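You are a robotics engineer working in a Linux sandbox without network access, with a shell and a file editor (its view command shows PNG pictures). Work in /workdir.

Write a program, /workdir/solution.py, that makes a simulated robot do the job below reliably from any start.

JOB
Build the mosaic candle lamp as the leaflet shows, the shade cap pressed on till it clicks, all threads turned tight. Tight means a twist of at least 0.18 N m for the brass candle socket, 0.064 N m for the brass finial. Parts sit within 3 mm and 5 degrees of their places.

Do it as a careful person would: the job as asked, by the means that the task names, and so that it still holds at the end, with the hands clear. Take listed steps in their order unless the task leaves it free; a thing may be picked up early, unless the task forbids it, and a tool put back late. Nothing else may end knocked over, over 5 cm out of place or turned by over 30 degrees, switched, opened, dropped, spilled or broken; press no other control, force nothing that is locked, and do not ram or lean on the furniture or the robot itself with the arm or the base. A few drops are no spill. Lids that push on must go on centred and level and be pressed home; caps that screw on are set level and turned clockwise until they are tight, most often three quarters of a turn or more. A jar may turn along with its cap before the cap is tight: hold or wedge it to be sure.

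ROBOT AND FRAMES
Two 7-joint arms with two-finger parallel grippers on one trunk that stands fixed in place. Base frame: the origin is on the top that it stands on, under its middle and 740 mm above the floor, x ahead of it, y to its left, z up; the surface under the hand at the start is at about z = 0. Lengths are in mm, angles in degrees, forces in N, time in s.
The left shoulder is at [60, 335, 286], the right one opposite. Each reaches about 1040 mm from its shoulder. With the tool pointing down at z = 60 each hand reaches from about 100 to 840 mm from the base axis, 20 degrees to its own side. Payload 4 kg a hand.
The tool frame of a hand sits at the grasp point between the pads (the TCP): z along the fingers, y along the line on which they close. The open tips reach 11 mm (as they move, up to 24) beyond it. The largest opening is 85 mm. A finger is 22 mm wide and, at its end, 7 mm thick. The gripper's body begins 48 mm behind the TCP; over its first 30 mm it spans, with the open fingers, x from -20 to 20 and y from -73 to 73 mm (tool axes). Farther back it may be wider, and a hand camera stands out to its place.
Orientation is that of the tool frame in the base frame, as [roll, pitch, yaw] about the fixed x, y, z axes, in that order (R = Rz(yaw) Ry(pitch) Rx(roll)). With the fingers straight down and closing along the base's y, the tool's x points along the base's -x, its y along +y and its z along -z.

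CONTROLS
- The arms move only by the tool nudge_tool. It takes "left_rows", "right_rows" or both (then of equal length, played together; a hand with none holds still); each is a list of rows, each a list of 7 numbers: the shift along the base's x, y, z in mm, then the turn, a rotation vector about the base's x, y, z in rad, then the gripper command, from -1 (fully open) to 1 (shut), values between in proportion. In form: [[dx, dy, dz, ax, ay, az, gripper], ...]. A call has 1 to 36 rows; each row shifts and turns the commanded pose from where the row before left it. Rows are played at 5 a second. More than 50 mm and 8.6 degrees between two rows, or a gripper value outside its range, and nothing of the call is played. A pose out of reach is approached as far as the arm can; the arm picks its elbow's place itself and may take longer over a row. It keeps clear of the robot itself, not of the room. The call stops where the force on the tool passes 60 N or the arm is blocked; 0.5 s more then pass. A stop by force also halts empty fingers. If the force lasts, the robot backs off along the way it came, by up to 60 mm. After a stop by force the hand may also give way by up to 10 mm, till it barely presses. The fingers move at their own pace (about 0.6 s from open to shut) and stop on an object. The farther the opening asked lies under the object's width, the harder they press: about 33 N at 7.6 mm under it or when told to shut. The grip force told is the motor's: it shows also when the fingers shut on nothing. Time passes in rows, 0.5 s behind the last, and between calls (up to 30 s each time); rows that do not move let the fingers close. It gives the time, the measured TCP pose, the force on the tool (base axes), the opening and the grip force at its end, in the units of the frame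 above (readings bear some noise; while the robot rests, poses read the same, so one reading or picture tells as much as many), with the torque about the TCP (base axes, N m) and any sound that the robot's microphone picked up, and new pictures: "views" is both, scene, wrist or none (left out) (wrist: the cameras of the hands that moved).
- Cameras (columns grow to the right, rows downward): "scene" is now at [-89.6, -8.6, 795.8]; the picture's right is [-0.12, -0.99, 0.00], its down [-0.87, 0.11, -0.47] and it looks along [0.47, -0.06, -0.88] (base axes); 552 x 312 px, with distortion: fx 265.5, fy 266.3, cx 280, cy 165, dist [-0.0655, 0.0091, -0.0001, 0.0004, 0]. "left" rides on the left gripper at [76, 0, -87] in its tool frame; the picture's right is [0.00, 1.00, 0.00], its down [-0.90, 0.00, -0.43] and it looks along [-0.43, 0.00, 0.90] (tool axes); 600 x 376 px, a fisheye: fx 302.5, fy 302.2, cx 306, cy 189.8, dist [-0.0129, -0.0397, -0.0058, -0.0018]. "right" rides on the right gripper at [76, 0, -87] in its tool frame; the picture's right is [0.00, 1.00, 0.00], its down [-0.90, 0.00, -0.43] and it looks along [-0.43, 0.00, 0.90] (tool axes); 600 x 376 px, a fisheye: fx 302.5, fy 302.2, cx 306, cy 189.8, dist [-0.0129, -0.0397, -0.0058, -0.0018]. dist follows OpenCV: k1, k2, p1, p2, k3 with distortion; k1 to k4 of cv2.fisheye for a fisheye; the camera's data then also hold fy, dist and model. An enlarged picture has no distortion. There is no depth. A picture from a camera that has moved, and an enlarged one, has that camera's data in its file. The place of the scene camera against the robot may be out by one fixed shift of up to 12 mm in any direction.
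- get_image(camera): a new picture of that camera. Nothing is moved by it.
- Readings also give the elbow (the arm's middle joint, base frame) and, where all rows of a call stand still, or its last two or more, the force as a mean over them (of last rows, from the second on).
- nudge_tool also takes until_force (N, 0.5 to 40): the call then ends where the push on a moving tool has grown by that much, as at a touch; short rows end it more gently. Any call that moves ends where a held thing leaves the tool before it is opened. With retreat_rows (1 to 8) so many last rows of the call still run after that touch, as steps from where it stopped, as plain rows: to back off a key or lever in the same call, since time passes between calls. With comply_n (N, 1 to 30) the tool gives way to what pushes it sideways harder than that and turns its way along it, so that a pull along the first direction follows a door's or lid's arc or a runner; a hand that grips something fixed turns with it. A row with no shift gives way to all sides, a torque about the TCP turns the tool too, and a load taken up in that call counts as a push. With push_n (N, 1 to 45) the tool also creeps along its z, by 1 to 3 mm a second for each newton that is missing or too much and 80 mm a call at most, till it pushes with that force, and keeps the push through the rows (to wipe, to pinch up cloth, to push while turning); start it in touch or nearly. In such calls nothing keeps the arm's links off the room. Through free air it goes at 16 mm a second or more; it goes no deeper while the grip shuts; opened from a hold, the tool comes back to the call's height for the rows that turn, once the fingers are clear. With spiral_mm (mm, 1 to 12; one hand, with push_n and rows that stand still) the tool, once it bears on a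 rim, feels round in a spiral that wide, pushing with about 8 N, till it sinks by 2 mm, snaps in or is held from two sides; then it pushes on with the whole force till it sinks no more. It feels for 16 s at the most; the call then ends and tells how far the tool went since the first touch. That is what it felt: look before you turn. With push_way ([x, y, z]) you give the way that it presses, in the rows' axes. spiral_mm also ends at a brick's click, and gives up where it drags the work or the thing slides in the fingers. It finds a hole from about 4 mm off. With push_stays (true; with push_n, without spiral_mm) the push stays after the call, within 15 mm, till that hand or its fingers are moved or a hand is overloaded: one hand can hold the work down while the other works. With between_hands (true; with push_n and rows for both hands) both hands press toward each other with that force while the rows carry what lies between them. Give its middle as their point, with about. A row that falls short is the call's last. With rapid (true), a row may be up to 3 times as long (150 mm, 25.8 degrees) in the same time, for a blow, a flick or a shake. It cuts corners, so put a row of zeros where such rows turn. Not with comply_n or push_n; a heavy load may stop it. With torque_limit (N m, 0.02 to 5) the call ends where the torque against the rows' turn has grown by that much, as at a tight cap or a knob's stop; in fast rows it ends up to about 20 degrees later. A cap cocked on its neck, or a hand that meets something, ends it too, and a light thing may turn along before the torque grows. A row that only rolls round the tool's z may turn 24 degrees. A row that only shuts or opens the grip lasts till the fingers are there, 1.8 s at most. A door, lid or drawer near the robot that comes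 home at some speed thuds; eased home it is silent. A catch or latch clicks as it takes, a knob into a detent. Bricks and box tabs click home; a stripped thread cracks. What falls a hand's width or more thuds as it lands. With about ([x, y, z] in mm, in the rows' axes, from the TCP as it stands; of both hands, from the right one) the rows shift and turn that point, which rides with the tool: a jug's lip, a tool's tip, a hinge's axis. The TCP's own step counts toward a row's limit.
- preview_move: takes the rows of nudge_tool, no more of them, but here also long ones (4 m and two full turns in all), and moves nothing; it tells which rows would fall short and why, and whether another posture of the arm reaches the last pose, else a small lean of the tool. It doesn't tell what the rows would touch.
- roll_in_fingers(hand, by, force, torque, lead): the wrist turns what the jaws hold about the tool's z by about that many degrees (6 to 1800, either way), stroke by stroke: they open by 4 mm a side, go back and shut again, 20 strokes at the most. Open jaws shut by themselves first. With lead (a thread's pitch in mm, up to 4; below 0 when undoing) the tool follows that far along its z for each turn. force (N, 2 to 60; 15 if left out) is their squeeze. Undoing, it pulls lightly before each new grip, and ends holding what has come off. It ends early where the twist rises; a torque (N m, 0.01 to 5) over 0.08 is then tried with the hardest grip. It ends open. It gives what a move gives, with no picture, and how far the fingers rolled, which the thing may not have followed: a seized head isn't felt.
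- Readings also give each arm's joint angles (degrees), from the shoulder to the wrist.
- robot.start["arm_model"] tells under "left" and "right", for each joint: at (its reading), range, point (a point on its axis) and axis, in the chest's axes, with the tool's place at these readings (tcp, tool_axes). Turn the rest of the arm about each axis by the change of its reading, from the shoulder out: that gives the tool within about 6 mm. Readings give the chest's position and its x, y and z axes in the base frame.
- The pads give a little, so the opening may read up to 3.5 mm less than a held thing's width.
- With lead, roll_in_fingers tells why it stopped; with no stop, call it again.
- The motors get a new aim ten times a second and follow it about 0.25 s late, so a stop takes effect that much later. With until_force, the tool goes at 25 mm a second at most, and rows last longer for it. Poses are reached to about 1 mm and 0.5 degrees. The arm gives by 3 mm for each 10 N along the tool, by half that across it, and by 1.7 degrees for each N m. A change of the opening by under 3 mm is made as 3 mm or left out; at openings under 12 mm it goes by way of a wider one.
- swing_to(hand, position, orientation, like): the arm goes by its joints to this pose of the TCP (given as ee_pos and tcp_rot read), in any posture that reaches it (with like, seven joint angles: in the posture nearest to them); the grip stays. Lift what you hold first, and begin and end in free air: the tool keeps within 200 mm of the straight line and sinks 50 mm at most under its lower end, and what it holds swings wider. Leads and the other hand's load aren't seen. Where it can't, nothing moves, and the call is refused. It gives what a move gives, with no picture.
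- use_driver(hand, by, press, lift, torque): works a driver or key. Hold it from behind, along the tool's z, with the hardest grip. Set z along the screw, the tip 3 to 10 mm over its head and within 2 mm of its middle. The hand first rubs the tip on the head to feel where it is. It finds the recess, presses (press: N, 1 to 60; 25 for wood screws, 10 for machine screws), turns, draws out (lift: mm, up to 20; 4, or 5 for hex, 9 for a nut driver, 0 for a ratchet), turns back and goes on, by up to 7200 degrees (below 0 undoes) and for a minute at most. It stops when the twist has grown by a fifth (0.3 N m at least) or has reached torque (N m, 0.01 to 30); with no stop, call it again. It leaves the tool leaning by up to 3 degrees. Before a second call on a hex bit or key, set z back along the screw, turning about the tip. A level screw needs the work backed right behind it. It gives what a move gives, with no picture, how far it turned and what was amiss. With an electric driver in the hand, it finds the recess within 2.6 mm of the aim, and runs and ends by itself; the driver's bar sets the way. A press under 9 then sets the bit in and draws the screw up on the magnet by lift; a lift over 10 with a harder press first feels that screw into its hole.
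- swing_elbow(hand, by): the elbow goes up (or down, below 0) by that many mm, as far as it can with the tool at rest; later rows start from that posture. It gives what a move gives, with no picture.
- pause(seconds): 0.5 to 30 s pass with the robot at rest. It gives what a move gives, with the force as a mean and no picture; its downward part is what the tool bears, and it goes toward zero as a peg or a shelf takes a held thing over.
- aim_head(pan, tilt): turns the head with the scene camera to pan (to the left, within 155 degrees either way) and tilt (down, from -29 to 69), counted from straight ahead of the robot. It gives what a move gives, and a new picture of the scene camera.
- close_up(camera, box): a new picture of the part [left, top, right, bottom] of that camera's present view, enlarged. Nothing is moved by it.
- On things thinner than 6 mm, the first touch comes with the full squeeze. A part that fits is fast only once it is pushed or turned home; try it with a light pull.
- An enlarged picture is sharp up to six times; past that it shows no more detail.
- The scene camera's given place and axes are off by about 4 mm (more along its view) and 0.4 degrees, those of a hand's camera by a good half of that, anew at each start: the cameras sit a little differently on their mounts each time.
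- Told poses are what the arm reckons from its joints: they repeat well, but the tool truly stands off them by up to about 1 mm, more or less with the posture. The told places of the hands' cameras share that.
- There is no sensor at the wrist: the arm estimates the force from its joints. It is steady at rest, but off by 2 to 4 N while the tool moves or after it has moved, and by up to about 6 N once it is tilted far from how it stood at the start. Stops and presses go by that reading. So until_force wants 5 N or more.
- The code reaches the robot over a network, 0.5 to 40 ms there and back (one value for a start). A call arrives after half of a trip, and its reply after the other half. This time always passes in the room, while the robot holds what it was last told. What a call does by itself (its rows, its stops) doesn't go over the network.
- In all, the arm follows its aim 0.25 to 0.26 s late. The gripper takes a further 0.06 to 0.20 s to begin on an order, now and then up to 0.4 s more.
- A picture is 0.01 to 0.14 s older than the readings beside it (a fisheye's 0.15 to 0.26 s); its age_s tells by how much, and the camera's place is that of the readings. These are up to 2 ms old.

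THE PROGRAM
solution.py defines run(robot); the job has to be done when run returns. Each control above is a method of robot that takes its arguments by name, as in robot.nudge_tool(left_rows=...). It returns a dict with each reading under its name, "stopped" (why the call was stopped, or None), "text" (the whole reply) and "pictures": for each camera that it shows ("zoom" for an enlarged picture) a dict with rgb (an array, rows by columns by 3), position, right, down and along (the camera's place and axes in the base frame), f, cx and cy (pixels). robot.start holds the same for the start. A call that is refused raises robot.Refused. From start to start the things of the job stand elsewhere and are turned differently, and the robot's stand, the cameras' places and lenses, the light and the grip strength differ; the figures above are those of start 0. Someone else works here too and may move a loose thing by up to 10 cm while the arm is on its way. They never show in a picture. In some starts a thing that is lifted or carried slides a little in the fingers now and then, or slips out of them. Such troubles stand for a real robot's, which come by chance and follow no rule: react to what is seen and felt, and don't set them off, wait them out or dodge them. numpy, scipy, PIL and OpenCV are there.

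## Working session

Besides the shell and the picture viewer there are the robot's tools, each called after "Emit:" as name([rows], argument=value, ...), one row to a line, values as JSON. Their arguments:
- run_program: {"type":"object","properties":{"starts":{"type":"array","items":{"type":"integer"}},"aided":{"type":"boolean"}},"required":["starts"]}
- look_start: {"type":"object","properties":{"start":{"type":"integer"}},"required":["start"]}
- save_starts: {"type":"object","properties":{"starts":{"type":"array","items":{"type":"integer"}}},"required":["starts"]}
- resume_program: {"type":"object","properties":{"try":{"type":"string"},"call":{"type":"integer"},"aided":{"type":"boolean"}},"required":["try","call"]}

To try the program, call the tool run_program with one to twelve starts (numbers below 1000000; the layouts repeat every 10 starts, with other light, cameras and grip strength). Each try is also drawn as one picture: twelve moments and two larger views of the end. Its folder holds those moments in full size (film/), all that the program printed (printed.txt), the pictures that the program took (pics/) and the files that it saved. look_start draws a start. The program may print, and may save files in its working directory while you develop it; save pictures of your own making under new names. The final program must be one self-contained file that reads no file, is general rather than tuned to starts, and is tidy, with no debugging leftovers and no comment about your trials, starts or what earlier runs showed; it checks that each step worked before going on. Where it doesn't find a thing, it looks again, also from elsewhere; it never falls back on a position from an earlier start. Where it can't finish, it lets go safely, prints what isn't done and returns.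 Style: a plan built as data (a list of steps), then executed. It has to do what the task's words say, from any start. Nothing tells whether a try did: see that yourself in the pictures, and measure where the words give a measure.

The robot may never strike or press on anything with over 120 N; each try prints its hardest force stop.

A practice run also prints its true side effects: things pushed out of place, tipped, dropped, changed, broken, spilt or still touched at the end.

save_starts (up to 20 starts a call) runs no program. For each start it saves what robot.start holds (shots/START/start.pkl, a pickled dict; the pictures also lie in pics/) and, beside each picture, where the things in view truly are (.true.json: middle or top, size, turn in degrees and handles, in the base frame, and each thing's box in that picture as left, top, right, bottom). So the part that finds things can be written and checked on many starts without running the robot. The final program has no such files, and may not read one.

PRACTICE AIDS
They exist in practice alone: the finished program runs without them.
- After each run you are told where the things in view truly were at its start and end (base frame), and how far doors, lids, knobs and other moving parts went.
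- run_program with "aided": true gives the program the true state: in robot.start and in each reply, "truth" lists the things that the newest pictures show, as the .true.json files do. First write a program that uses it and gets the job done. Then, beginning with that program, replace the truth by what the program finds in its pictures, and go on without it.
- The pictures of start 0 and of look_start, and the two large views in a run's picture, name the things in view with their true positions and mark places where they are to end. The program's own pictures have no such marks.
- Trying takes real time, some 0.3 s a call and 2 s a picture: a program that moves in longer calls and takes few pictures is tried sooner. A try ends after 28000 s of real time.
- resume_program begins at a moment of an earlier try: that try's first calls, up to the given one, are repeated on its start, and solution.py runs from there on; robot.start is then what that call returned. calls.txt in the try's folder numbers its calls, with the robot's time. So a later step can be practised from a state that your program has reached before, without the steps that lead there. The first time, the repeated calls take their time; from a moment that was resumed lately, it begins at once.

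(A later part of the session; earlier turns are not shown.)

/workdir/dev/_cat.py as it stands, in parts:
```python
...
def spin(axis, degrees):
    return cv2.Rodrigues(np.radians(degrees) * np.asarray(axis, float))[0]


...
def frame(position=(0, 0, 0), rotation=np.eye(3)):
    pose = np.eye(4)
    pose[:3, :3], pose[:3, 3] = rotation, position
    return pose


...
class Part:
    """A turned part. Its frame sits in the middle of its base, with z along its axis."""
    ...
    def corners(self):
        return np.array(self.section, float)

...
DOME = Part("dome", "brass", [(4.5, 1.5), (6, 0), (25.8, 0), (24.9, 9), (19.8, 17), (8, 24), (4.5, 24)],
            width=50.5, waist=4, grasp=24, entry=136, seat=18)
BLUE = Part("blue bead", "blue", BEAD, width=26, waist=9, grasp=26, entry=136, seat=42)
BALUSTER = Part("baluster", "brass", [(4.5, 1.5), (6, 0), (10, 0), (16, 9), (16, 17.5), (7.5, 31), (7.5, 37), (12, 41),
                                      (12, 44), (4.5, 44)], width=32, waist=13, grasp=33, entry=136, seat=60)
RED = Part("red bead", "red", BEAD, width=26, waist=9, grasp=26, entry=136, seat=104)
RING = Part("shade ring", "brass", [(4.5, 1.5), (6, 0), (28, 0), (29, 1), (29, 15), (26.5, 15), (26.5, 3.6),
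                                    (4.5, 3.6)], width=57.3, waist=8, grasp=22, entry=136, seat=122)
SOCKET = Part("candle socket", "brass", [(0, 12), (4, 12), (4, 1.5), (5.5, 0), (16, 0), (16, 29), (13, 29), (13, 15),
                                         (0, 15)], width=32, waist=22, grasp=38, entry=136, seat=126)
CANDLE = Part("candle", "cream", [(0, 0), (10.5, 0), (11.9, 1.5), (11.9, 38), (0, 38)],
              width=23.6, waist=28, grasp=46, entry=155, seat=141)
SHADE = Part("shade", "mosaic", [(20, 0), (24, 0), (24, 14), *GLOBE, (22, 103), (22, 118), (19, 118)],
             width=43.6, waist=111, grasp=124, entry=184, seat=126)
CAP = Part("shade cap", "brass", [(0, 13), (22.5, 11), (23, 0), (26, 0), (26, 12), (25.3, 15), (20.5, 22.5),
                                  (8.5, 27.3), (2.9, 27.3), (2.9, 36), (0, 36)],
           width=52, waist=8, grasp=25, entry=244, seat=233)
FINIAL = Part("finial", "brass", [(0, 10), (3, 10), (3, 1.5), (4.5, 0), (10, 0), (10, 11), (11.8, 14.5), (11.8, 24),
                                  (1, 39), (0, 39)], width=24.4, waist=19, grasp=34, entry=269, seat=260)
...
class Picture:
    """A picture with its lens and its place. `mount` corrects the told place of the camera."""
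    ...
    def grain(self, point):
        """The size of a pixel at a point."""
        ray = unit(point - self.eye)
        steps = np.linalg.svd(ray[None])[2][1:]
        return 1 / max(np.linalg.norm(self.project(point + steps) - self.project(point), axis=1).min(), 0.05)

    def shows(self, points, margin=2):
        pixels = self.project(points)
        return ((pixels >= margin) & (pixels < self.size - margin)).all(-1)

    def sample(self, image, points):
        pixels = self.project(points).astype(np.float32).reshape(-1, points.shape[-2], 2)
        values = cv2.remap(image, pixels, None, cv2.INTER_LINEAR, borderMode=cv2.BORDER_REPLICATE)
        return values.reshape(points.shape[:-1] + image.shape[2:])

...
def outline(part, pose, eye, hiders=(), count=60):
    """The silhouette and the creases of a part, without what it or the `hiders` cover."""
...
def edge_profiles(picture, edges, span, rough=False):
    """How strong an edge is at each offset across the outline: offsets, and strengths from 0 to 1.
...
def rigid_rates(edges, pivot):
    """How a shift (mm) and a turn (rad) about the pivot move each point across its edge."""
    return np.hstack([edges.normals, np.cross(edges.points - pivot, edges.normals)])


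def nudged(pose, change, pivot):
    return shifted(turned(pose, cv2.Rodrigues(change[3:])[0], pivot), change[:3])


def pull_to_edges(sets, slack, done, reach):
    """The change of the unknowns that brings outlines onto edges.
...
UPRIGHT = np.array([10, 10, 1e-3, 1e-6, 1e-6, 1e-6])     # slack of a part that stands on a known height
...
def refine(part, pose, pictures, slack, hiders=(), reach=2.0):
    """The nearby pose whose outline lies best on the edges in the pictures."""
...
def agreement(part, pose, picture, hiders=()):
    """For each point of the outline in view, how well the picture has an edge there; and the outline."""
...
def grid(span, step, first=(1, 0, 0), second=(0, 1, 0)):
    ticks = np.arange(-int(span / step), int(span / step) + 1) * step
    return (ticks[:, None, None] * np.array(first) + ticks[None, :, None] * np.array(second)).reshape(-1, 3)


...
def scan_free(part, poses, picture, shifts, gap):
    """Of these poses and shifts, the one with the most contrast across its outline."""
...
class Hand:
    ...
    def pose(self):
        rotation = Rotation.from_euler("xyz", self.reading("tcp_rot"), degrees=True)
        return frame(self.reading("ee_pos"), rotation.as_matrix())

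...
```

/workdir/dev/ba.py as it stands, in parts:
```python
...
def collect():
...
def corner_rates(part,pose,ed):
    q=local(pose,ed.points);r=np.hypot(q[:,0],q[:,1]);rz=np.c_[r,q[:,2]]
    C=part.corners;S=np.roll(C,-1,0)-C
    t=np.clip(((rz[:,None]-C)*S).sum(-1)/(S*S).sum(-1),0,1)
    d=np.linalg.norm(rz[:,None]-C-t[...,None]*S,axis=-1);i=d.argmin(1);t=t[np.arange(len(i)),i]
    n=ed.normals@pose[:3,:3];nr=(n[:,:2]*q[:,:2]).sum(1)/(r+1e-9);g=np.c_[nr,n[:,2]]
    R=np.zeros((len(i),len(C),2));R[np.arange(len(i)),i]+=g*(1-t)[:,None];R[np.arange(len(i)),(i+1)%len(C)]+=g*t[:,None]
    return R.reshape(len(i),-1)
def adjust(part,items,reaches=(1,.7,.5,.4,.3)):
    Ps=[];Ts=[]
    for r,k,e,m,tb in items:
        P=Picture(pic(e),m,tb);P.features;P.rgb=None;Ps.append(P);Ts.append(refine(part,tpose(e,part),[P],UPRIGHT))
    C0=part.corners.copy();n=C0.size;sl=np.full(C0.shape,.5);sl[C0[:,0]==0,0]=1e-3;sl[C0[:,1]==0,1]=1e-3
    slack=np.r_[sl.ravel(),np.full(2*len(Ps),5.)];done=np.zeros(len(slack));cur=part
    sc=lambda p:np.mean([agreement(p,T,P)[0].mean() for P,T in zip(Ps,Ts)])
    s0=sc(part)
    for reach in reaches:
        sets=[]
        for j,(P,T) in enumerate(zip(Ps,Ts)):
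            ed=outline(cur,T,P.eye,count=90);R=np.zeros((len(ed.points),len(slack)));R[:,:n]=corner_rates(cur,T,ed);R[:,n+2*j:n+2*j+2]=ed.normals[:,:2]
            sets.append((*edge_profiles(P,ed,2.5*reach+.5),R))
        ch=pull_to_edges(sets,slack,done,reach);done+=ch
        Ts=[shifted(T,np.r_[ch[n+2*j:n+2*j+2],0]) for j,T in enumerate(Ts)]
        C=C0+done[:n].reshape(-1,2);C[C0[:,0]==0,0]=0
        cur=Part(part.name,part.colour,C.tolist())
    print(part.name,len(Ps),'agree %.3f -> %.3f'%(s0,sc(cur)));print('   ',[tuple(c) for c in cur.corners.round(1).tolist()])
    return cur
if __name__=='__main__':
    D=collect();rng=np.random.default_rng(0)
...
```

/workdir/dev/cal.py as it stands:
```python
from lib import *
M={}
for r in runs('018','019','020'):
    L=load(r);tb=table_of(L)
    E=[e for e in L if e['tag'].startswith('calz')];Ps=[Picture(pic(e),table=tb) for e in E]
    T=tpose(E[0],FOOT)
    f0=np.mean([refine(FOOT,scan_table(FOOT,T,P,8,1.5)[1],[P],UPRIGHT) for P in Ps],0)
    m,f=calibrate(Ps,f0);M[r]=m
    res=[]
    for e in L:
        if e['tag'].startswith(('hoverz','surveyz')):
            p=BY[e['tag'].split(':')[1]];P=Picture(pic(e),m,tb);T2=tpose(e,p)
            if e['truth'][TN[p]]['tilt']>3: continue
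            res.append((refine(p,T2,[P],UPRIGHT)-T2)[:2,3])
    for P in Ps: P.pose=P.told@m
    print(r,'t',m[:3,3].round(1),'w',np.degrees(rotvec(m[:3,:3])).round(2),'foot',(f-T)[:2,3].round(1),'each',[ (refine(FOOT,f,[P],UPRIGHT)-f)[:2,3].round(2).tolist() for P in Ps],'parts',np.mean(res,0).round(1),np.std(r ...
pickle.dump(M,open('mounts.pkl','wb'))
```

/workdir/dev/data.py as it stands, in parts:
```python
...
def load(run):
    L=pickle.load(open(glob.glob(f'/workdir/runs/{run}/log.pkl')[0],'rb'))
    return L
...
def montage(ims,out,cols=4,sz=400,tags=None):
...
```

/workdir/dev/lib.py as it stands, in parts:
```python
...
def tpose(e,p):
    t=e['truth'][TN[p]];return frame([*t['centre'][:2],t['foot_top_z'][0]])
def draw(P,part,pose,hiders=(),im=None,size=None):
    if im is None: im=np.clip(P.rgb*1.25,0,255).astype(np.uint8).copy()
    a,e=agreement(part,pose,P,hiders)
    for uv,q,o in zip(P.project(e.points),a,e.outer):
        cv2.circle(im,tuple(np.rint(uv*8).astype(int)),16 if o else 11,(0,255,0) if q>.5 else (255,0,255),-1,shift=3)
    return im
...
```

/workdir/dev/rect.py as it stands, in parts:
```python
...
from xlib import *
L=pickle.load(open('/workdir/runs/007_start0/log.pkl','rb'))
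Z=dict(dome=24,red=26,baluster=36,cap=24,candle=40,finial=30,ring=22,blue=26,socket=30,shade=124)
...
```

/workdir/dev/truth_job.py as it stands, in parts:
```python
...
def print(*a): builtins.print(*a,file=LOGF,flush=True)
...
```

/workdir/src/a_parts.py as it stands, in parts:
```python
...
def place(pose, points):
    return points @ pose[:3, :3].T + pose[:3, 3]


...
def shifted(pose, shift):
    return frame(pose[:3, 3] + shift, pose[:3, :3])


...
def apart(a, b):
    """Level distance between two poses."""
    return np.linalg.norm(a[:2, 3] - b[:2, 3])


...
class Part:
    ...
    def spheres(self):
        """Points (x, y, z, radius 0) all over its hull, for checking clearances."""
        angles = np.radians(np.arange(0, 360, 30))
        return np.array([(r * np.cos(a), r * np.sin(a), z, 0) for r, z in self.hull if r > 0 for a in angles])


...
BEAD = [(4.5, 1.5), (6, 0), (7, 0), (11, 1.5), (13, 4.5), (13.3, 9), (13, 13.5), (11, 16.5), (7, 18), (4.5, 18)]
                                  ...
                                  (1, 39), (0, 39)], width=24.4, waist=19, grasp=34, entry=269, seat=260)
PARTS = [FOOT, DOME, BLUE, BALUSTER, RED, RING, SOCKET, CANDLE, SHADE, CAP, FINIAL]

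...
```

View /workdir/pics/m.png

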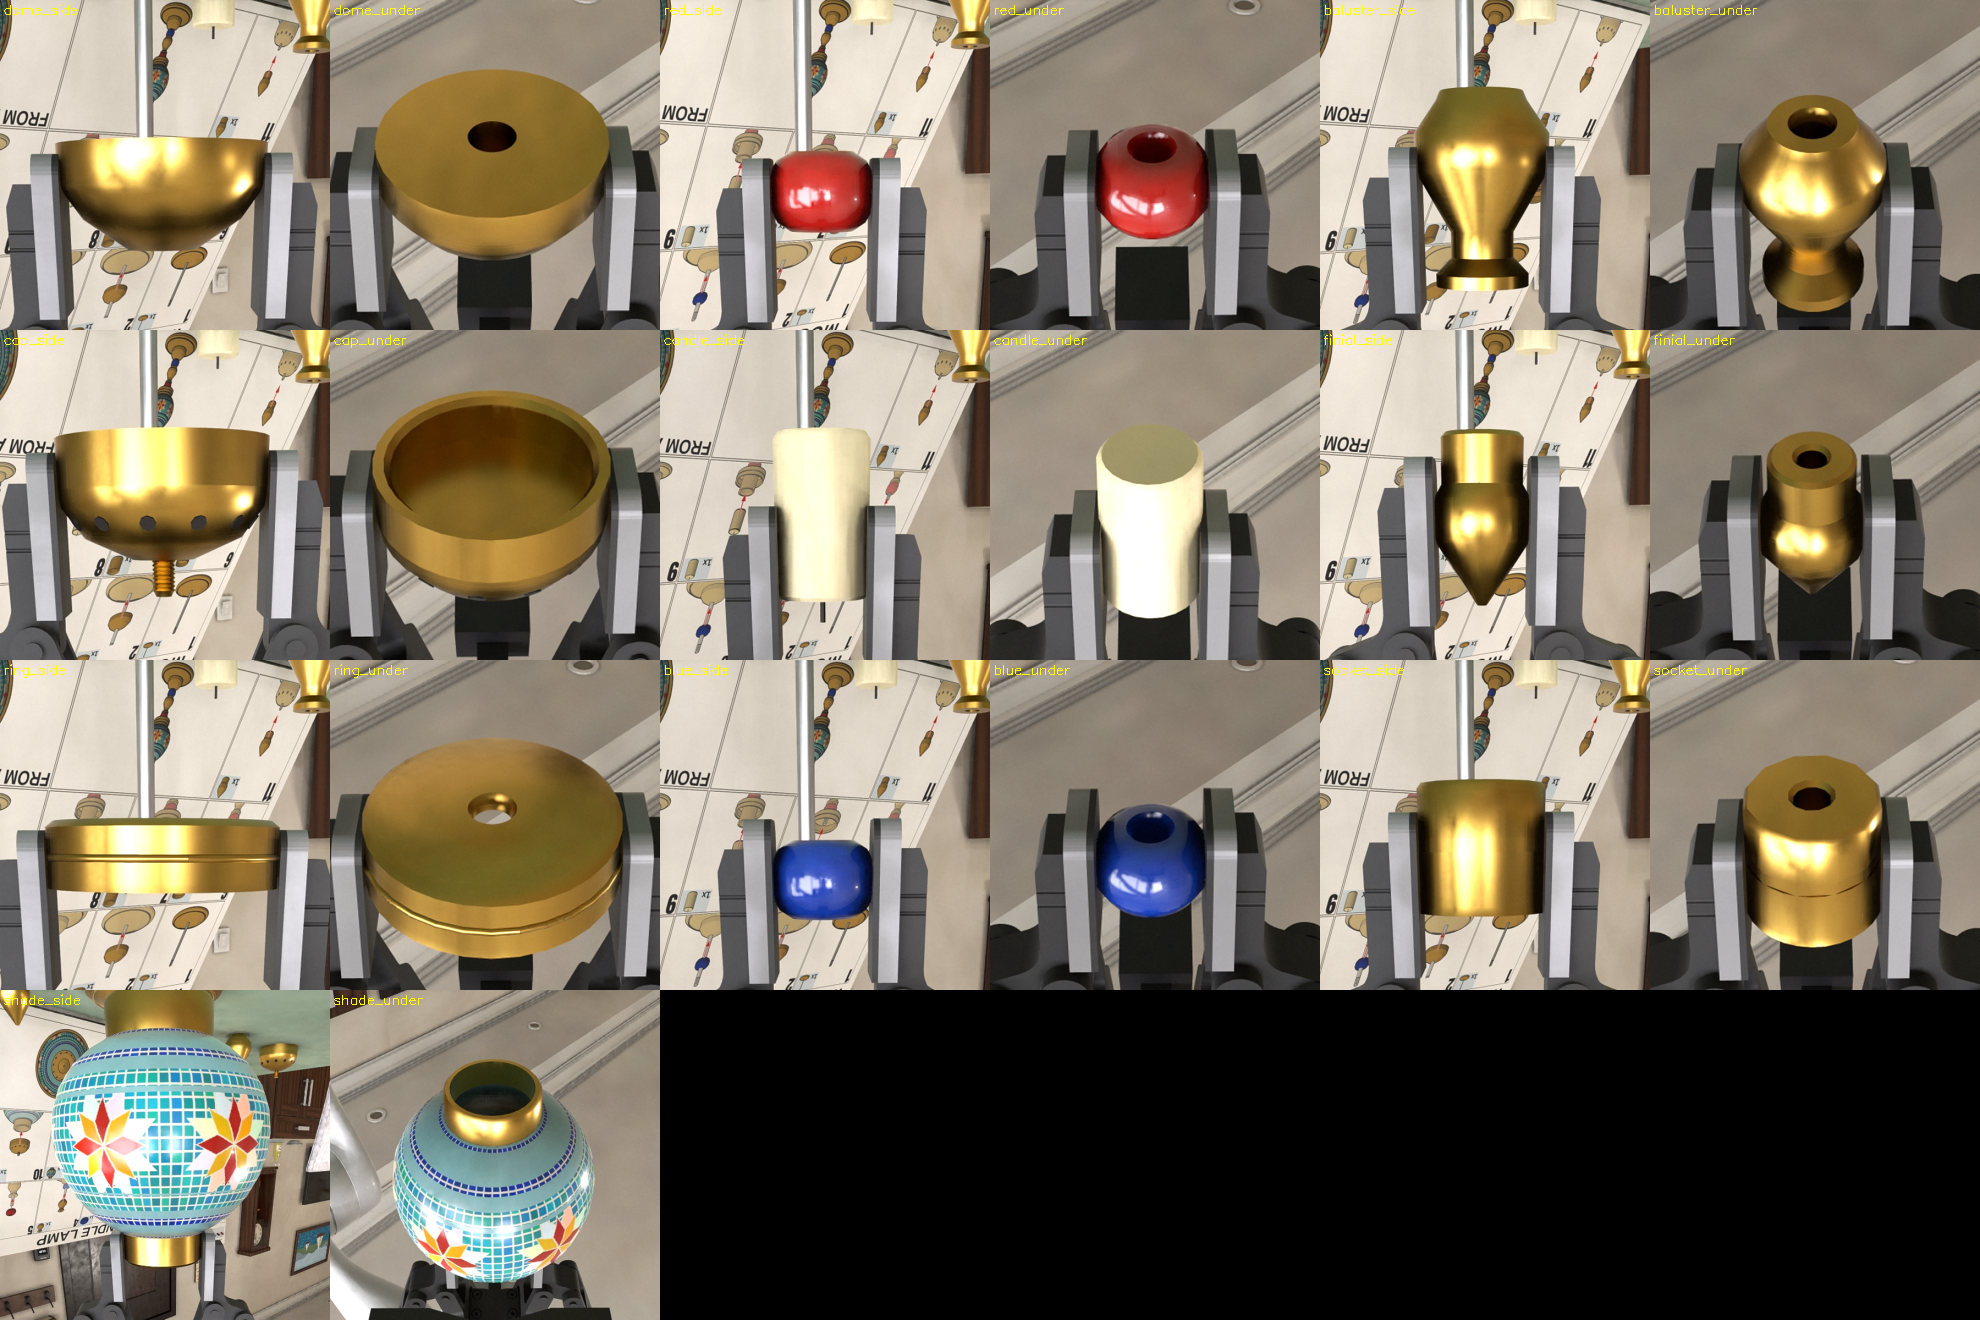

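```bash
cd /workdir/dev && cat > ba2.py <<'EOF'
from ba import *
KEY={'dome':DOME,'red':RED,'blue':BLUE,'baluster':BALUSTER,'cap':CAP,'candle':CANDLE,'finial':FINIAL,'ring':RING,'socket':SOCKET,'shade':SHADE}
L7=pickle.load(open('/workdir/runs/007_start0/log.pkl','rb'))
def side_views(part,base):
    out=[]
    for n,p,tcp,R in L7:
        k,v=(n.split('_')+[''])[:2]
        if v in('side','under') and KEY[k].section==base.section:
            P=Picture(p,table=np.zeros(2));R=np.array(R)
            tool=frame(tcp,R if R.shape==(3,3) else Rotation.from_euler('xyz',R,degrees=True).as_matrix())
            T=tool@frame([0,0,base.grasp],spin([1,0,0],180));ax=P.pose[:3,:3].T
            T=scan_free(part,[T],P,grid(12,.7,ax[0],ax[1]),.7)[0]
            for i in range(2): T=refine(part,T,[P],np.array([5,5,5,.03,.03,.03]),reach=1.5)
            out.append((P,T))
    return out
def adjust2(part,base,items,fixed=(),reaches=(.8,.6,.5,.4,.3,.3)):
    Ps=[];Ts=[]
    for r,k,e,m,tb in items:
        P=Picture(pic(e),m,tb);P.features;Ps.append(P);Ts.append(refine(part,tpose(e,base),[P],UPRIGHT))
    n0=len(Ps)
    for P,T in side_views(part,base): Ps.append(P);Ts.append(T)
    C0=part.corners.copy();n=C0.size;sl=np.full(C0.shape,.3);sl[C0[:,0]==0,0]=1e-3;sl[C0[:,1]==0,1]=1e-3
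    sl[C0[:,1]==C0[:,1].max(),1]=.03
    slack=np.r_[sl.ravel(),np.tile(UPRIGHT,n0),np.tile([5,5,5,.03,.03,.03],len(Ps)-n0)];done=np.zeros(len(slack));cur=part
    sc=lambda p:np.array([agreement(p,T,P)[0].mean() for P,T in zip(Ps,Ts)])
    s0=sc(part)
    for reach in reaches:
        sets=[]
        for j,(P,T) in enumerate(zip(Ps,Ts)):
            ed=outline(cur,T,P.eye,count=90);R=np.zeros((len(ed.points),len(slack)));R[:,:n]=corner_rates(cur,T,ed);R[:,n+6*j:n+6*j+6]=rigid_rates(ed,T[:3,3])
            sets+=[(*edge_profiles(P,ed,2.5*reach+.5),R)]*(1 if j<n0 else 6)
        ch=pull_to_edges(sets,slack,done,reach);done+=ch
        Ts=[nudged(T,ch[n+6*j:n+6*j+6],T[:3,3]) for j,T in enumerate(Ts)]
        C=C0+done[:n].reshape(-1,2);C[C0[:,0]==0,0]=0
        cur=Part(part.name,part.colour,C.tolist())
    s1=sc(cur);print(part.name,len(Ps),'agree %.3f -> %.3f'%(s0[:n0].mean(),s1[:n0].mean()),s0[n0:].round(2),s1[n0:].round(2));print('   ',[tuple(c) for c in cur.corners.round(1).tolist()])
    return [draw(P,cur,T) for P,T in [(Ps[0],Ts[0]),*zip(Ps[n0:],Ts[n0:])][:3]]
NEW={
DOME:[(4.5,1.3),(5.7,0),(26,0),(24.6,9.4),(19.5,16.8),(8,24),(4.5,24)],
RED:[(4.5,1.3),(5.7,0),(7,0),(10.8,1.7),(12.5,4.9),(13.4,9),(12.5,13.1),(10.8,16.3),(7,18),(4.5,18)],
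BALUSTER:[(4.5,1.3),(5.7,0),(10,0),(15.8,10),(16.4,16.8),(7.6,31),(7.5,37),(11.8,41),(12,44.3),(4.5,44.3)],
RING:[(4.5,1.3),(5.7,0),(28,0),(29,1),(29,15),(28.2,15),(26.7,13.1),(26.5,3.8),(4.5,3.8)],
SOCKET:[(0,12),(4,12),(4,1.3),(5.3,0),(15.6,0),(16.3,29),(14,29),(12.7,27.6),(12.6,15),(0,15)],
CANDLE:[(0,0),(10.5,0),(12,1.8),(12,37.8),(0,37.8)],
CAP:[(0,13),(22.3,12),(22.3,1.5),(23.8,0),(26,0),(26,13),(25.3,15),(20.8,22.3),(8.5,27.3),(2.2,27.3),(2.2,37),(0,37)],
FINIAL:[(0,10),(2.6,10),(2.6,1.3),(3.8,0),(9.8,0),(9.9,11.2),(11.5,15.3),(12.2,20),(10,25.5),(1.1,39),(0,39)],
SHADE:[(21.5,0),(24,0),(24,14),(30.5,18.1),(36.4,22.3),(41.6,27.3),(46,32.9),(49.9,38.8),(52.6,45.3),(53.8,52.4),(54,58.8),(53.3,65.5),(51.3,72.6),(48.3,78.5),(45.1,84.8),(41.1,90.6),(35.6,95.3),(29.6,99.5),(21.8,103),(21.8,118),(19.3,118)],
}
if __name__=='__main__':
    D=collect();rng=np.random.default_rng(0);ims=[]
    for p,s in NEW.items():
        it=[x for x in D[p.name] if x[1]!='onz'];it=[it[i] for i in rng.permutation(len(it))[:30]]
        ims+=adjust2(Part(p.name,p.colour,s),p,it)
    montage(ims,'m.png',6,330)
EOF
time python ba2.py
```

```text
dome 32 agree 0.741 -> 0.761 [0.   0.64] [0.   0.62]
    [(4.7, 1.4), (5.7, -0.0), (26.1, -0.0), (24.4, 9.4), (19.2, 16.6), (8.0, 24.0), (4.4, 24.0)]
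red bead 34 agree 0.840 -> 0.859 [0.   0.61 0.   0.59] [0.   0.62 0.   0.58]
    [(4.5, 1.5), (5.7, 0.0), (7.0, 0.0), (10.6, 1.8), (12.4, 5.1), (13.4, 9.2), (12.7, 13.0), (10.6, 16.1), (7.0, 18.0), (4.4, 18.0)]
baluster 32 agree 0.853 -> 0.894 [0.   0.63] [0.   0.61]
    [(4.5, 1.3), (5.7, -0.0), (9.9, 0.0), (16.0, 10.3), (16.6, 16.6), (7.7, 31.0), (7.5, 37.0), (11.7, 40.5), (12.0, 44.3), (4.4, 44.3)]
shade ring 32 agree 0.609 -> 0.818 [0.   0.55] [0.   0.51]
    [(4.6, 1.3), (5.5, -0.0), (28.0, -0.0), (29.0, 0.9), (29.3, 15.0), (27.3, 15.0), (27.1, 13.1), (26.6, 3.1), (4.4, 3.9)]
candle socket 32 agree 0.678 -> 0.793 [0.  0.5] [0.  0.5]
    [(0.0, 12.0), (4.0, 12.0), (4.0, 1.3), (5.3, 0.0), (15.6, 0.0), (16.6, 29.0), (13.6, 29.0), (12.4, 27.0), (12.4, 14.9), (0.0, 15.0)]
candle 32 agree 0.883 -> 0.891 [0.   0.49] [0.   0.49]
    [(0.0, 0.0), (10.5, 0.0), (12.0, 2.2), (12.0, 37.8), (0.0, 37.8)]
shade cap 32 agree 0.813 -> 0.816 [0.   0.56] [0.   0.59]
    [(0.0, 13.0), (22.3, 12.0), (22.3, 1.5), (23.8, 0.0), (25.8, 0.0), (26.0, 13.3), (25.3, 15.0), (20.8, 22.2), (8.5, 27.3), (2.0, 27.0), (2.0, 37.0), (0.0, 37.0)]
finial 32 agree 0.846 -> 0.861 [0.   0.53] [0.   0.53]
    [(0.0, 10.0), (2.6, 10.0), (2.6, 1.3), (3.8, 0.0), (9.9, 0.0), (10.0, 11.2), (11.6, 15.3), (12.3, 19.7), (9.7, 25.4), (1.0, 39.0), (0.0, 39.0)]
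shade 32 agree 0.749 -> 0.764 [0.54 0.46] [0.47 0.45]
    [(21.7, 0.0), (24.0, 0.0), (24.0, 14.0), (30.5, 18.1), (36.4, 22.3), (41.6, 27.3), (46.0, 32.9), (49.7, 38.9), (52.4, 45.4), (53.8, 52.5), (53.9, 58.8), (53.3, 65.5), (51.3, 72.7), (48.3, 78.5), (45.2, 84.9), (41.3, 90.8), (35.6, 95.3), (29.6, 99.5), (21.3, 102.9), (21.8, 118.0), (19.2, 118.0)]
real	0m26.476s
user	0m35.473s
sys	0m0.804s
```

View /workdir/pics/m.png

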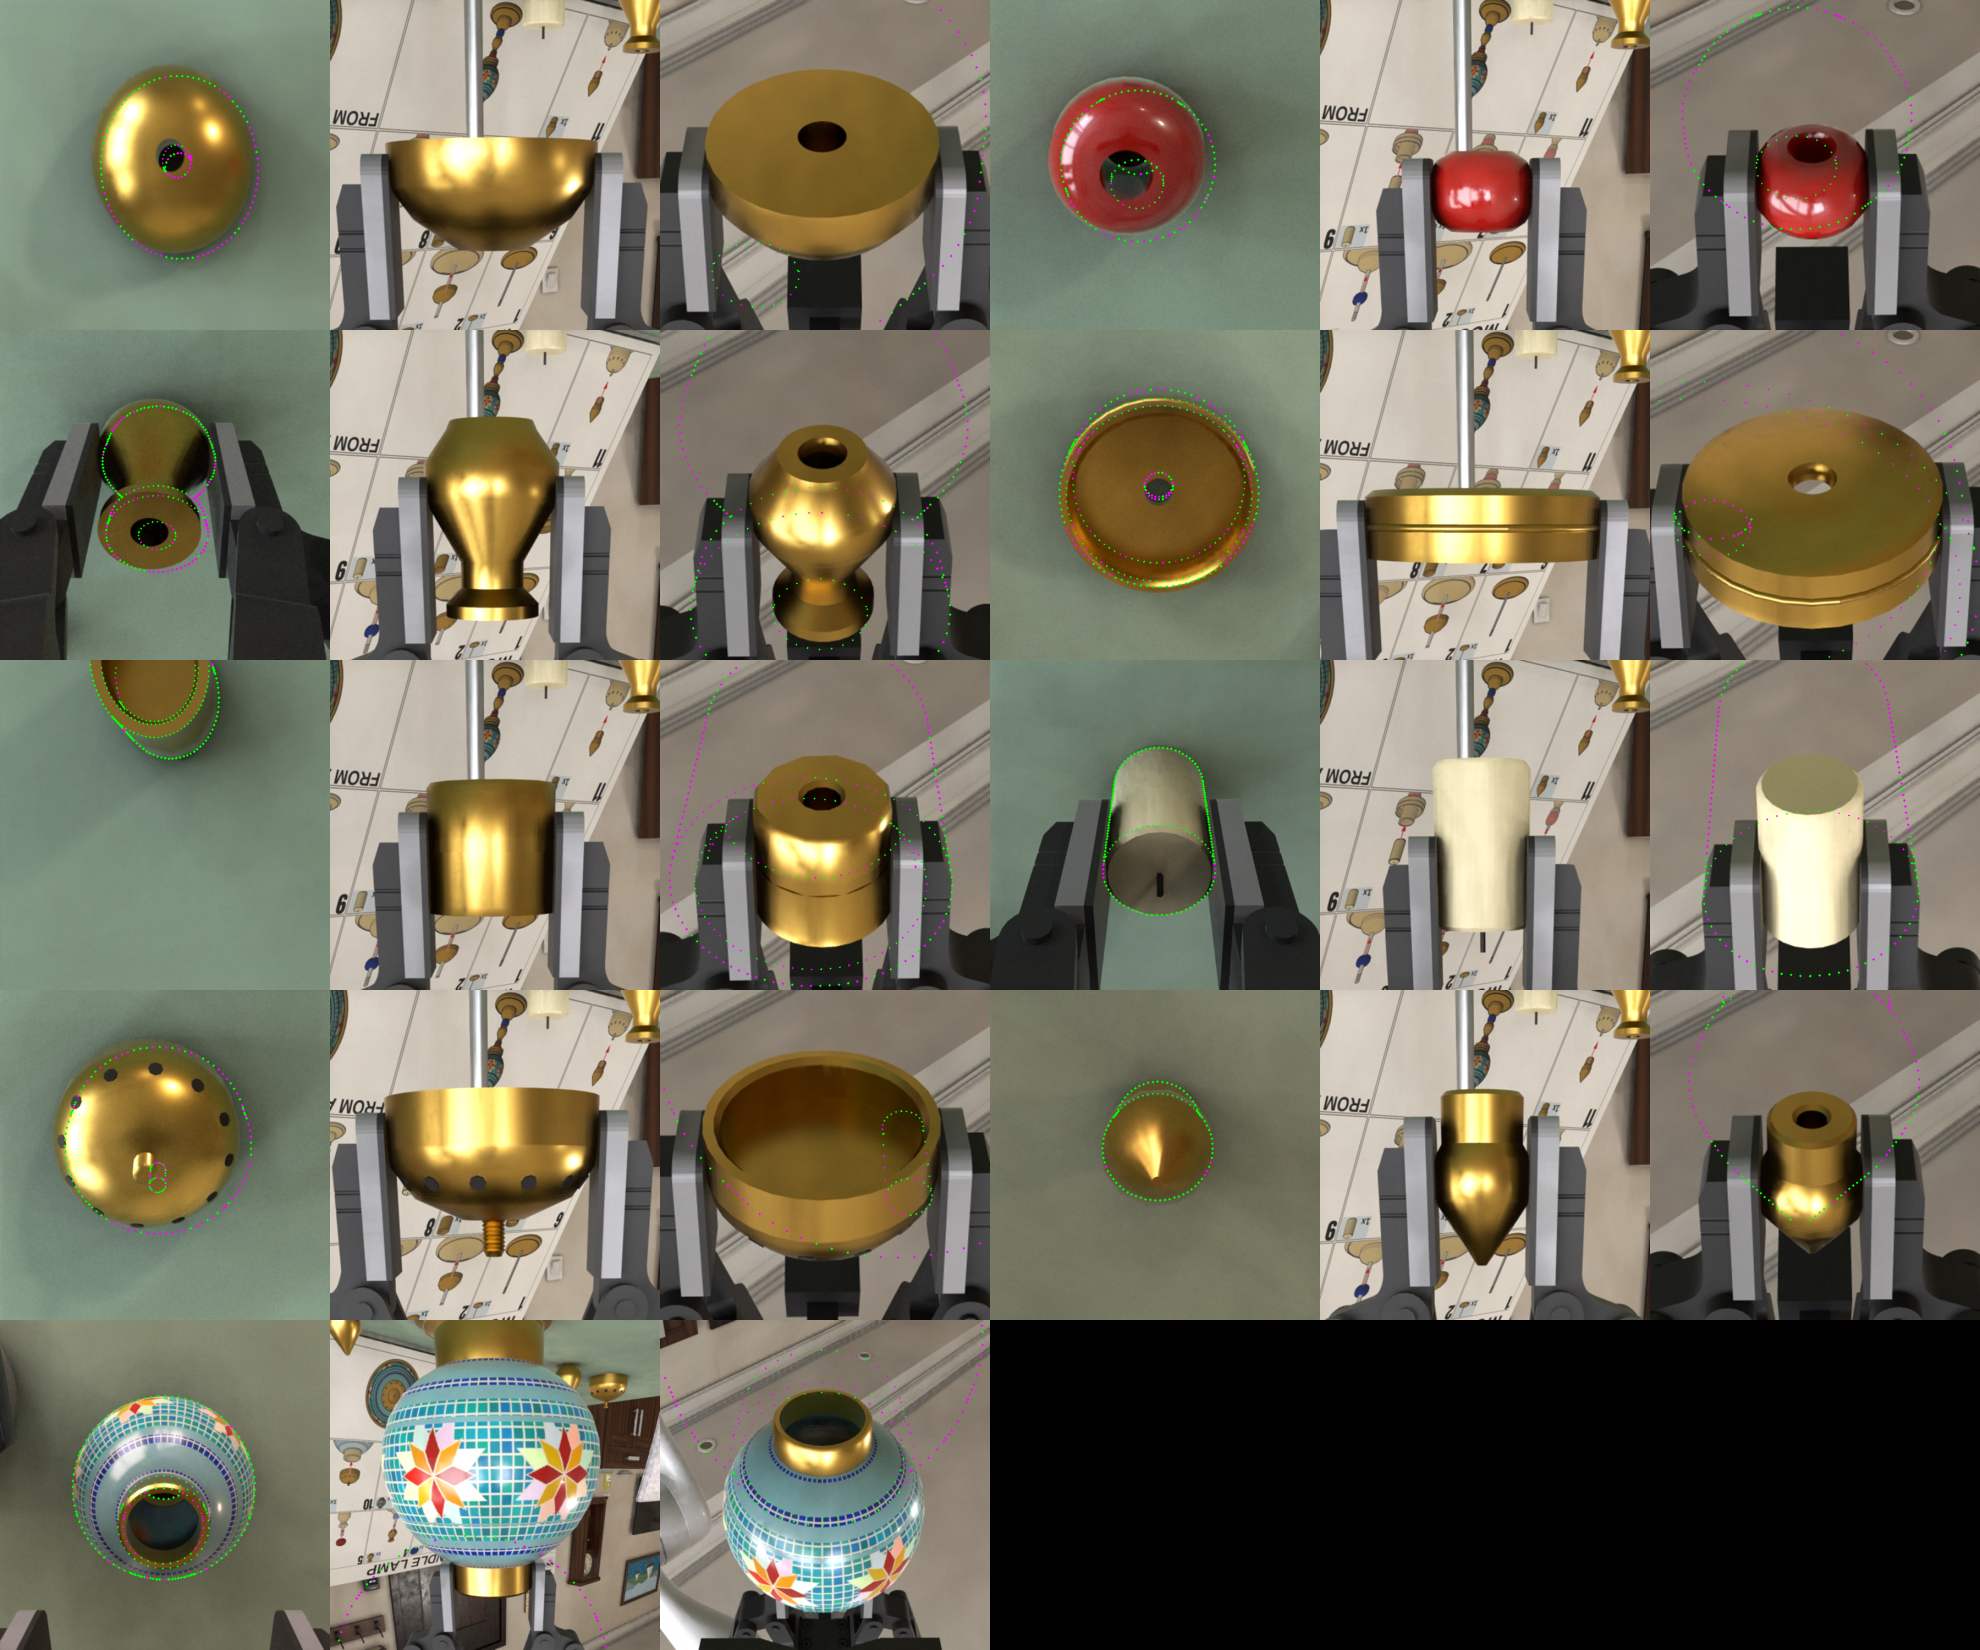

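```bash
cd /workdir/dev && python - <<'EOF'
import re
s=open('/workdir/src/a_parts.py').read()
a=s.index('GLOBE = ');b=s.index('PARTS = [')
s=s[:a]+'''BEAD = [(4.5, 1.3), (5.7, 0), (7, 0), (10.6, 1.8), (12.5, 5), (13.4, 9), (12.5, 13), (10.6, 16.2), (7, 18), (4.5, 18)]
GLOBE = [(30.5, 18.1), (36.4, 22.3), (41.6, 27.3), (46, 32.9), (49.7, 38.9), (52.4, 45.4), (53.8, 52.5), (54, 58.8),
         (53.3, 65.5), (51.3, 72.7), (48.3, 78.5), (45.2, 84.9), (41.2, 90.7), (35.6, 95.3), (29.6, 99.5)]

FOOT = Part("foot", "brass", [(0, 0), (57.5, 0), (58, 5.5), (56.5, 7), (51.2, 10.5), (40, 15), (26, 18), (4, 18),
                              (4, 134.3), (3.2, 136), (0, 136)])
DOME = Part("dome", "brass", [(4.5, 1.3), (5.7, 0), (26, 0), (24.5, 9.4), (19.3, 16.7), (8, 24), (4.5, 24)],
            width=50.5, waist=4, grasp=24, entry=136, seat=18)
BLUE = Part("blue bead", "blue", BEAD, width=26, waist=9, grasp=26, entry=136, seat=42)
BALUSTER = Part("baluster", "brass", [(4.5, 1.3), (5.7, 0), (10, 0), (16, 10.3), (16.5, 16.6), (7.7, 31), (7.5, 37),
                                      (11.7, 40.5), (12, 44.3), (4.5, 44.3)],
                width=32, waist=13, grasp=33, entry=136, seat=60)
RED = Part("red bead", "red", BEAD, width=26, waist=9, grasp=26, entry=136, seat=104)
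RING = Part("shade ring", "brass", [(4.5, 1.3), (5.7, 0), (28, 0), (29, 1), (29.2, 15), (27.2, 15), (26.6, 3.6),
                                    (4.5, 3.9)], width=57.3, waist=8, grasp=22, entry=136, seat=122)
SOCKET = Part("candle socket", "brass", [(0, 12), (4, 12), (4, 1.3), (5.3, 0), (15.6, 0), (16.5, 29), (13.5, 29),
                                         (12.4, 15), (0, 15)], width=32, waist=22, grasp=38, entry=136, seat=126)
CANDLE = Part("candle", "cream", [(0, 0), (10.5, 0), (12, 2), (12, 37.8), (0, 37.8)],
              width=23.6, waist=28, grasp=46, entry=155, seat=141)
SHADE = Part("shade", "mosaic", [(21.6, 0), (24, 0), (24, 14), *GLOBE, (21.7, 103), (21.8, 118), (19.2, 118)],
             width=43.6, waist=111, grasp=124, entry=184, seat=126)
CAP = Part("shade cap", "brass", [(0, 13), (22.3, 12), (22.3, 1.5), (23.8, 0), (26, 0), (26, 13.2), (25.3, 15),
                                  (20.8, 22.3), (8.5, 27.3), (2.2, 27.3), (2.2, 37), (0, 37)],
           width=52, waist=8, grasp=25, entry=244, seat=233)
FINIAL = Part("finial", "brass", [(0, 10), (2.6, 10), (2.6, 1.3), (3.8, 0), (9.9, 0), (10, 11.2), (11.6, 15.3),
                                  (12.3, 19.7), (9.8, 25.4), (1, 39), (0, 39)],
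              width=24.4, waist=19, grasp=34, entry=269, seat=260)
'''+s[b:]
open('/workdir/src/a_parts.py','w').write(s)
EOF
python cal.py
cat > bench.py <<'EOF'
from ba import *
import sol,time
D=collect();rng=np.random.default_rng(1)
IT=[]
for p in PARTS:
    it=[x for x in D[p.name] if x[1] in('hoverz','surveyz')];it=[it[i] for i in rng.permutation(len(it))[:8]]
    for r,k,e,m,tb in it:
        P=Picture(pic(e),m,tb);P.features;P.foreign;T=tpose(e,p);P.rgb=None;del P.tint
        if P.shows(place(T,p.spheres[:,:3])).all(): IT.append((p,P,T))
def bench(label):
    rng=np.random.default_rng(2);res={};t0=time.time()
    for p,P,T in IT:
        F=[refine(p,shifted(T,np.r_[rng.uniform(-2.5,2.5,2),0]),[P],UPRIGHT) for i in range(5)]
        A=[agreement(p,f,P)[0].mean() for f in F];b=F[int(np.argmax(A))]
        off=np.mean([agreement(p,shifted(b,d),P)[0].mean() for d in([2,1,0],[-1,2,0],[-2,-1,0],[1,-2,0])])
        res.setdefault(p.name,[]).append((np.mean([apart(f,b)<.35 for f in F]),max(A),off))
    print(label,'%.0fs'%(time.time()-t0),np.mean([x for v in res.values() for x in v],0).round(3),' '.join('%s %s'%(k[:8],np.mean(v,0).round(2)) for k,v in res.items()))
def mk(k,sig,pad=10,power=4,win=9):
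    def edge_profiles(picture, edges, span, rough=False):
        step = max(picture.grain(edges.points.mean(0)) * 0.7, span / 30)
        offsets = np.arange(-int(span / step) - pad, int(span / step) + pad+1) * step
        across = edges.points[:, None] + edges.normals[:, None] * offsets[:, None]
        values = picture.sample(picture.features, across)
        slope = np.linalg.norm(ndimage.gaussian_filter1d(values, 1.3, axis=1, order=1), axis=-1)
        slope /= ndimage.gaussian_filter1d(values[..., 2], 2, axis=1) + 12
        crest = ndimage.maximum_filter1d(slope, win, axis=1)
        peak = slope-ndimage.grey_opening(slope,(1,sig))
        strength = (slope / (crest + 1e-9)) ** power * peak ** 2 / (peak ** 2 + k ** 2)
        strength[:, :3] = strength[:, -3:] = 0
        return offsets, strength * picture.shows(edges.points, 6)[:, None]
    return edge_profiles
if __name__=='__main__':
    bench('old')
    for k,sig in[(.012,11),(.025,11),(.025,15),(.04,15)]:
        sol.edge_profiles=mk(k,sig);bench(f'k{k} s{sig}')
EOF
python bench.py
```

```text
018_start1 t [ 2.2  1.3 -1.9] w [-0.25 -0.09 -0.09] foot [ 0.7 -0.2] each [[-0.09, 0.06], [0.0, -0.05], [-1.01, -1.47]] parts [ 1.1 -0.1] [0.5  0.69]
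019_start2 t [-1.8  0.8 -5.2] w [-0.02 -0.04  0.01] foot [-1.4  0.3] each [[-0.02, 0.03], [-0.04, -0.07], [0.06, -0.02]] parts [-0.9  0.8] [0.67 0.68]
019_start5 t [-0.9  3.4  0.6] w [0.1  0.03 0.01] foot [-0.9 -0.9] each [[-0.01, -0.04], [0.09, 0.06], [-0.06, 0.05]] parts [-0.4 -0.5] [0.68 0.62]
019_start7 t [ 2.6  2.7 -6.2] w [-0.06 -0.22 -0.11] foot [-1.7 -0.6] each [[0.25, -0.0], [-0.25, 0.06], [0.09, -0.3]] parts [-1.8 -0.1] [0.7  0.55]
019_start8 t [0.4 0.5 0.2] w [0.19 0.14 0.04] foot [-0.9  1.2] each [[-0.08, 0.02], [0.06, -0.03], [-0.01, 0.09]] parts [-0.5  1.4] [0.66 0.73]
020_start110 t [-2.1  2.9 -7.6] w [ 0.12 -0.12 -0.03] foot [-0.8 -2.1] each [[-0.01, 0.07], [-0.13, -0.09], [0.07, -0.07]] parts [-0.2 -1.5] [0.52 0.68]
020_start211 t [2.2 1.2 2.2] w [-0.37  0.09  0.04] foot [1.8 1.4] each [[0.02, 0.06], [-0.13, -0.05], [0.07, -0.1]] parts [1.4 0.9] [0.58 0.89]
020_start3 t [ 0.  -2.3 -3. ] w [-0.05  0.12  0.07] foot [ 0.4 -1.3] each [[-0.1, 0.12], [-0.23, -0.3], [0.11, -0.02]] parts [ 0.8 -1.6] [0.42 0.55]
020_start312 t [-0.2  1.1 -0.8] w [ 0.32 -0.26 -0.14] foot [-1.3 -1.1] each [[-0.05, -0.0], [0.03, -0.01], [-0.02, 0.04]] parts [-0.9 -0.5] [0.59 0.76]
020_start4 t [ 1.5 -0.  -2.9] w [-0.09 -0.12 -0.03] foot [ 0.4 -0.1] each [[0.2, -0.1], [-0.02, 0.16], [-0.02, -0.18]] parts [ 1.2 -0. ] [0.49 0.77]
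020_start413 t [2.5 1.2 2.6] w [0.15 0.16 0.04] foot [0.7 2.2] each [[-0.41, 0.11], [0.15, -0.22], [-0.06, 0.38]] parts [0.6 0.9] [0.72 1.12]
020_start514 t [-0.1 -0.9 -2.1] w [ 0.   -0.22 -0.11] foot [-1.9  0.5] each [[-0.05, 0.09], [-0.18, -0.16], [0.09, -0.05]] parts [-1.1  0.1] [0.48 0.43]
020_start6 t [-1.6 -0.1 -0.6] w [-0.1  -0.    0.02] foot [-1.4 -0.3] each [[-0.1, 0.02], [0.07, -0.05], [-0.04, 0.11]] parts [-1.4  0.3] [0.38 0.35]
020_start615 t [ 0.7  0.5 -0.3] w [0.15 0.19 0.05] foot [-0.5 -0.1] each [[-0.15, 0.03], [0.08, -0.09], [-0.03, 0.13]] parts [0.2 0.2] [0.94 0.66]
020_start716 t [-1.8  0.2  2.2] w [ 0.2  -0.16 -0.06] foot [0.2 1.5] each [[-0.14, 0.01], [0.12, -0.04], [-0.06, 0.16]] parts [0.4 1.4] [0.47 0.67]
020_start817 t [ 2.4  0.8 -2. ] w [ 0.22 -0.33 -0.19] foot [ 1.8 -1.4] each [[0.08, -0.02], [-0.06, 0.04], [0.02, -0.11]] parts [ 1.5 -1. ] [0.64 0.77]
020_start9 t [-0.1  0.3  2.7] w [ 0.02 -0.09 -0.02] foot [-1.  -1.7] each [[0.11, -0.02], [-0.05, 0.06], [0.03, -0.11]] parts [-0.5 -0.8] [0.5 0.5]
old 11s [0.637 0.864 0.464] foot [0.85 0.92 0.31] dome [0.5  0.83 0.48] blue bea [0.51 0.95 0.56] baluster [0.66 0.88 0.42] red bead [0.55 0.93 0.62] shade ri [0.5  0.83 0.54] candle s [0.43 0.86 0.49] candle [0.77 0.88 0.39] shade [0.7  0.75 0.44] shade ca [0.62 0.83 0.47] finial [0.85 0.89 0.47]
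k0.012 s11 13s [0.89  0.804 0.327] foot [0.98 0.9  0.25] dome [0.82 0.64 0.24] blue bea [0.77 0.87 0.37] baluster [1.  0.9 0.3] red bead [0.85 0.83 0.4 ] shade ri [0.88 0.79 0.46] candle s [0.77 0.87 0.35] candle [0.98 0.9  0.3 ] shade [0.88 0.74 0.39] shade ca [0.87 0.73 0.32] finial [0.98 0.71 0.26]
k0.025 s11 14s [0.978 0.701 0.233] foot [1.   0.85 0.22] dome [1.   0.56 0.16] blue bea [1.   0.76 0.24] baluster [1.   0.79 0.18] red bead [1.   0.72 0.25] shade ri [0.98 0.72 0.38] candle s [0.87 0.78 0.22] candle [1.   0.79 0.21] shade [0.98 0.65 0.33] shade ca [0.95 0.59 0.22] finial [1.   0.53 0.16]
k0.025 s15 14s [0.971 0.734 0.247] foot [1.   0.86 0.22] dome [0.92 0.59 0.17] blue bea [1.   0.82 0.26] baluster [1.   0.82 0.19] red bead [1.   0.79 0.27] shade ri [0.98 0.74 0.39] candle s [0.87 0.79 0.24] candle [1.   0.81 0.22] shade [0.98 0.67 0.34] shade ca [0.95 0.63 0.24] finial [1.   0.6  0.18]
k0.04 s15 13s [0.998 0.639 0.195] foot [1.   0.79 0.2 ] dome [1.   0.52 0.13] blue bea [1.   0.73 0.19] baluster [1.   0.72 0.14] red bead [1.  0.7 0.2] shade ri [1.   0.66 0.33] candle s [1.   0.7  0.18] candle [1.   0.7  0.17] shade [0.98 0.59 0.3 ] shade ca [1.   0.5  0.18] finial [1.   0.46 0.12]
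```

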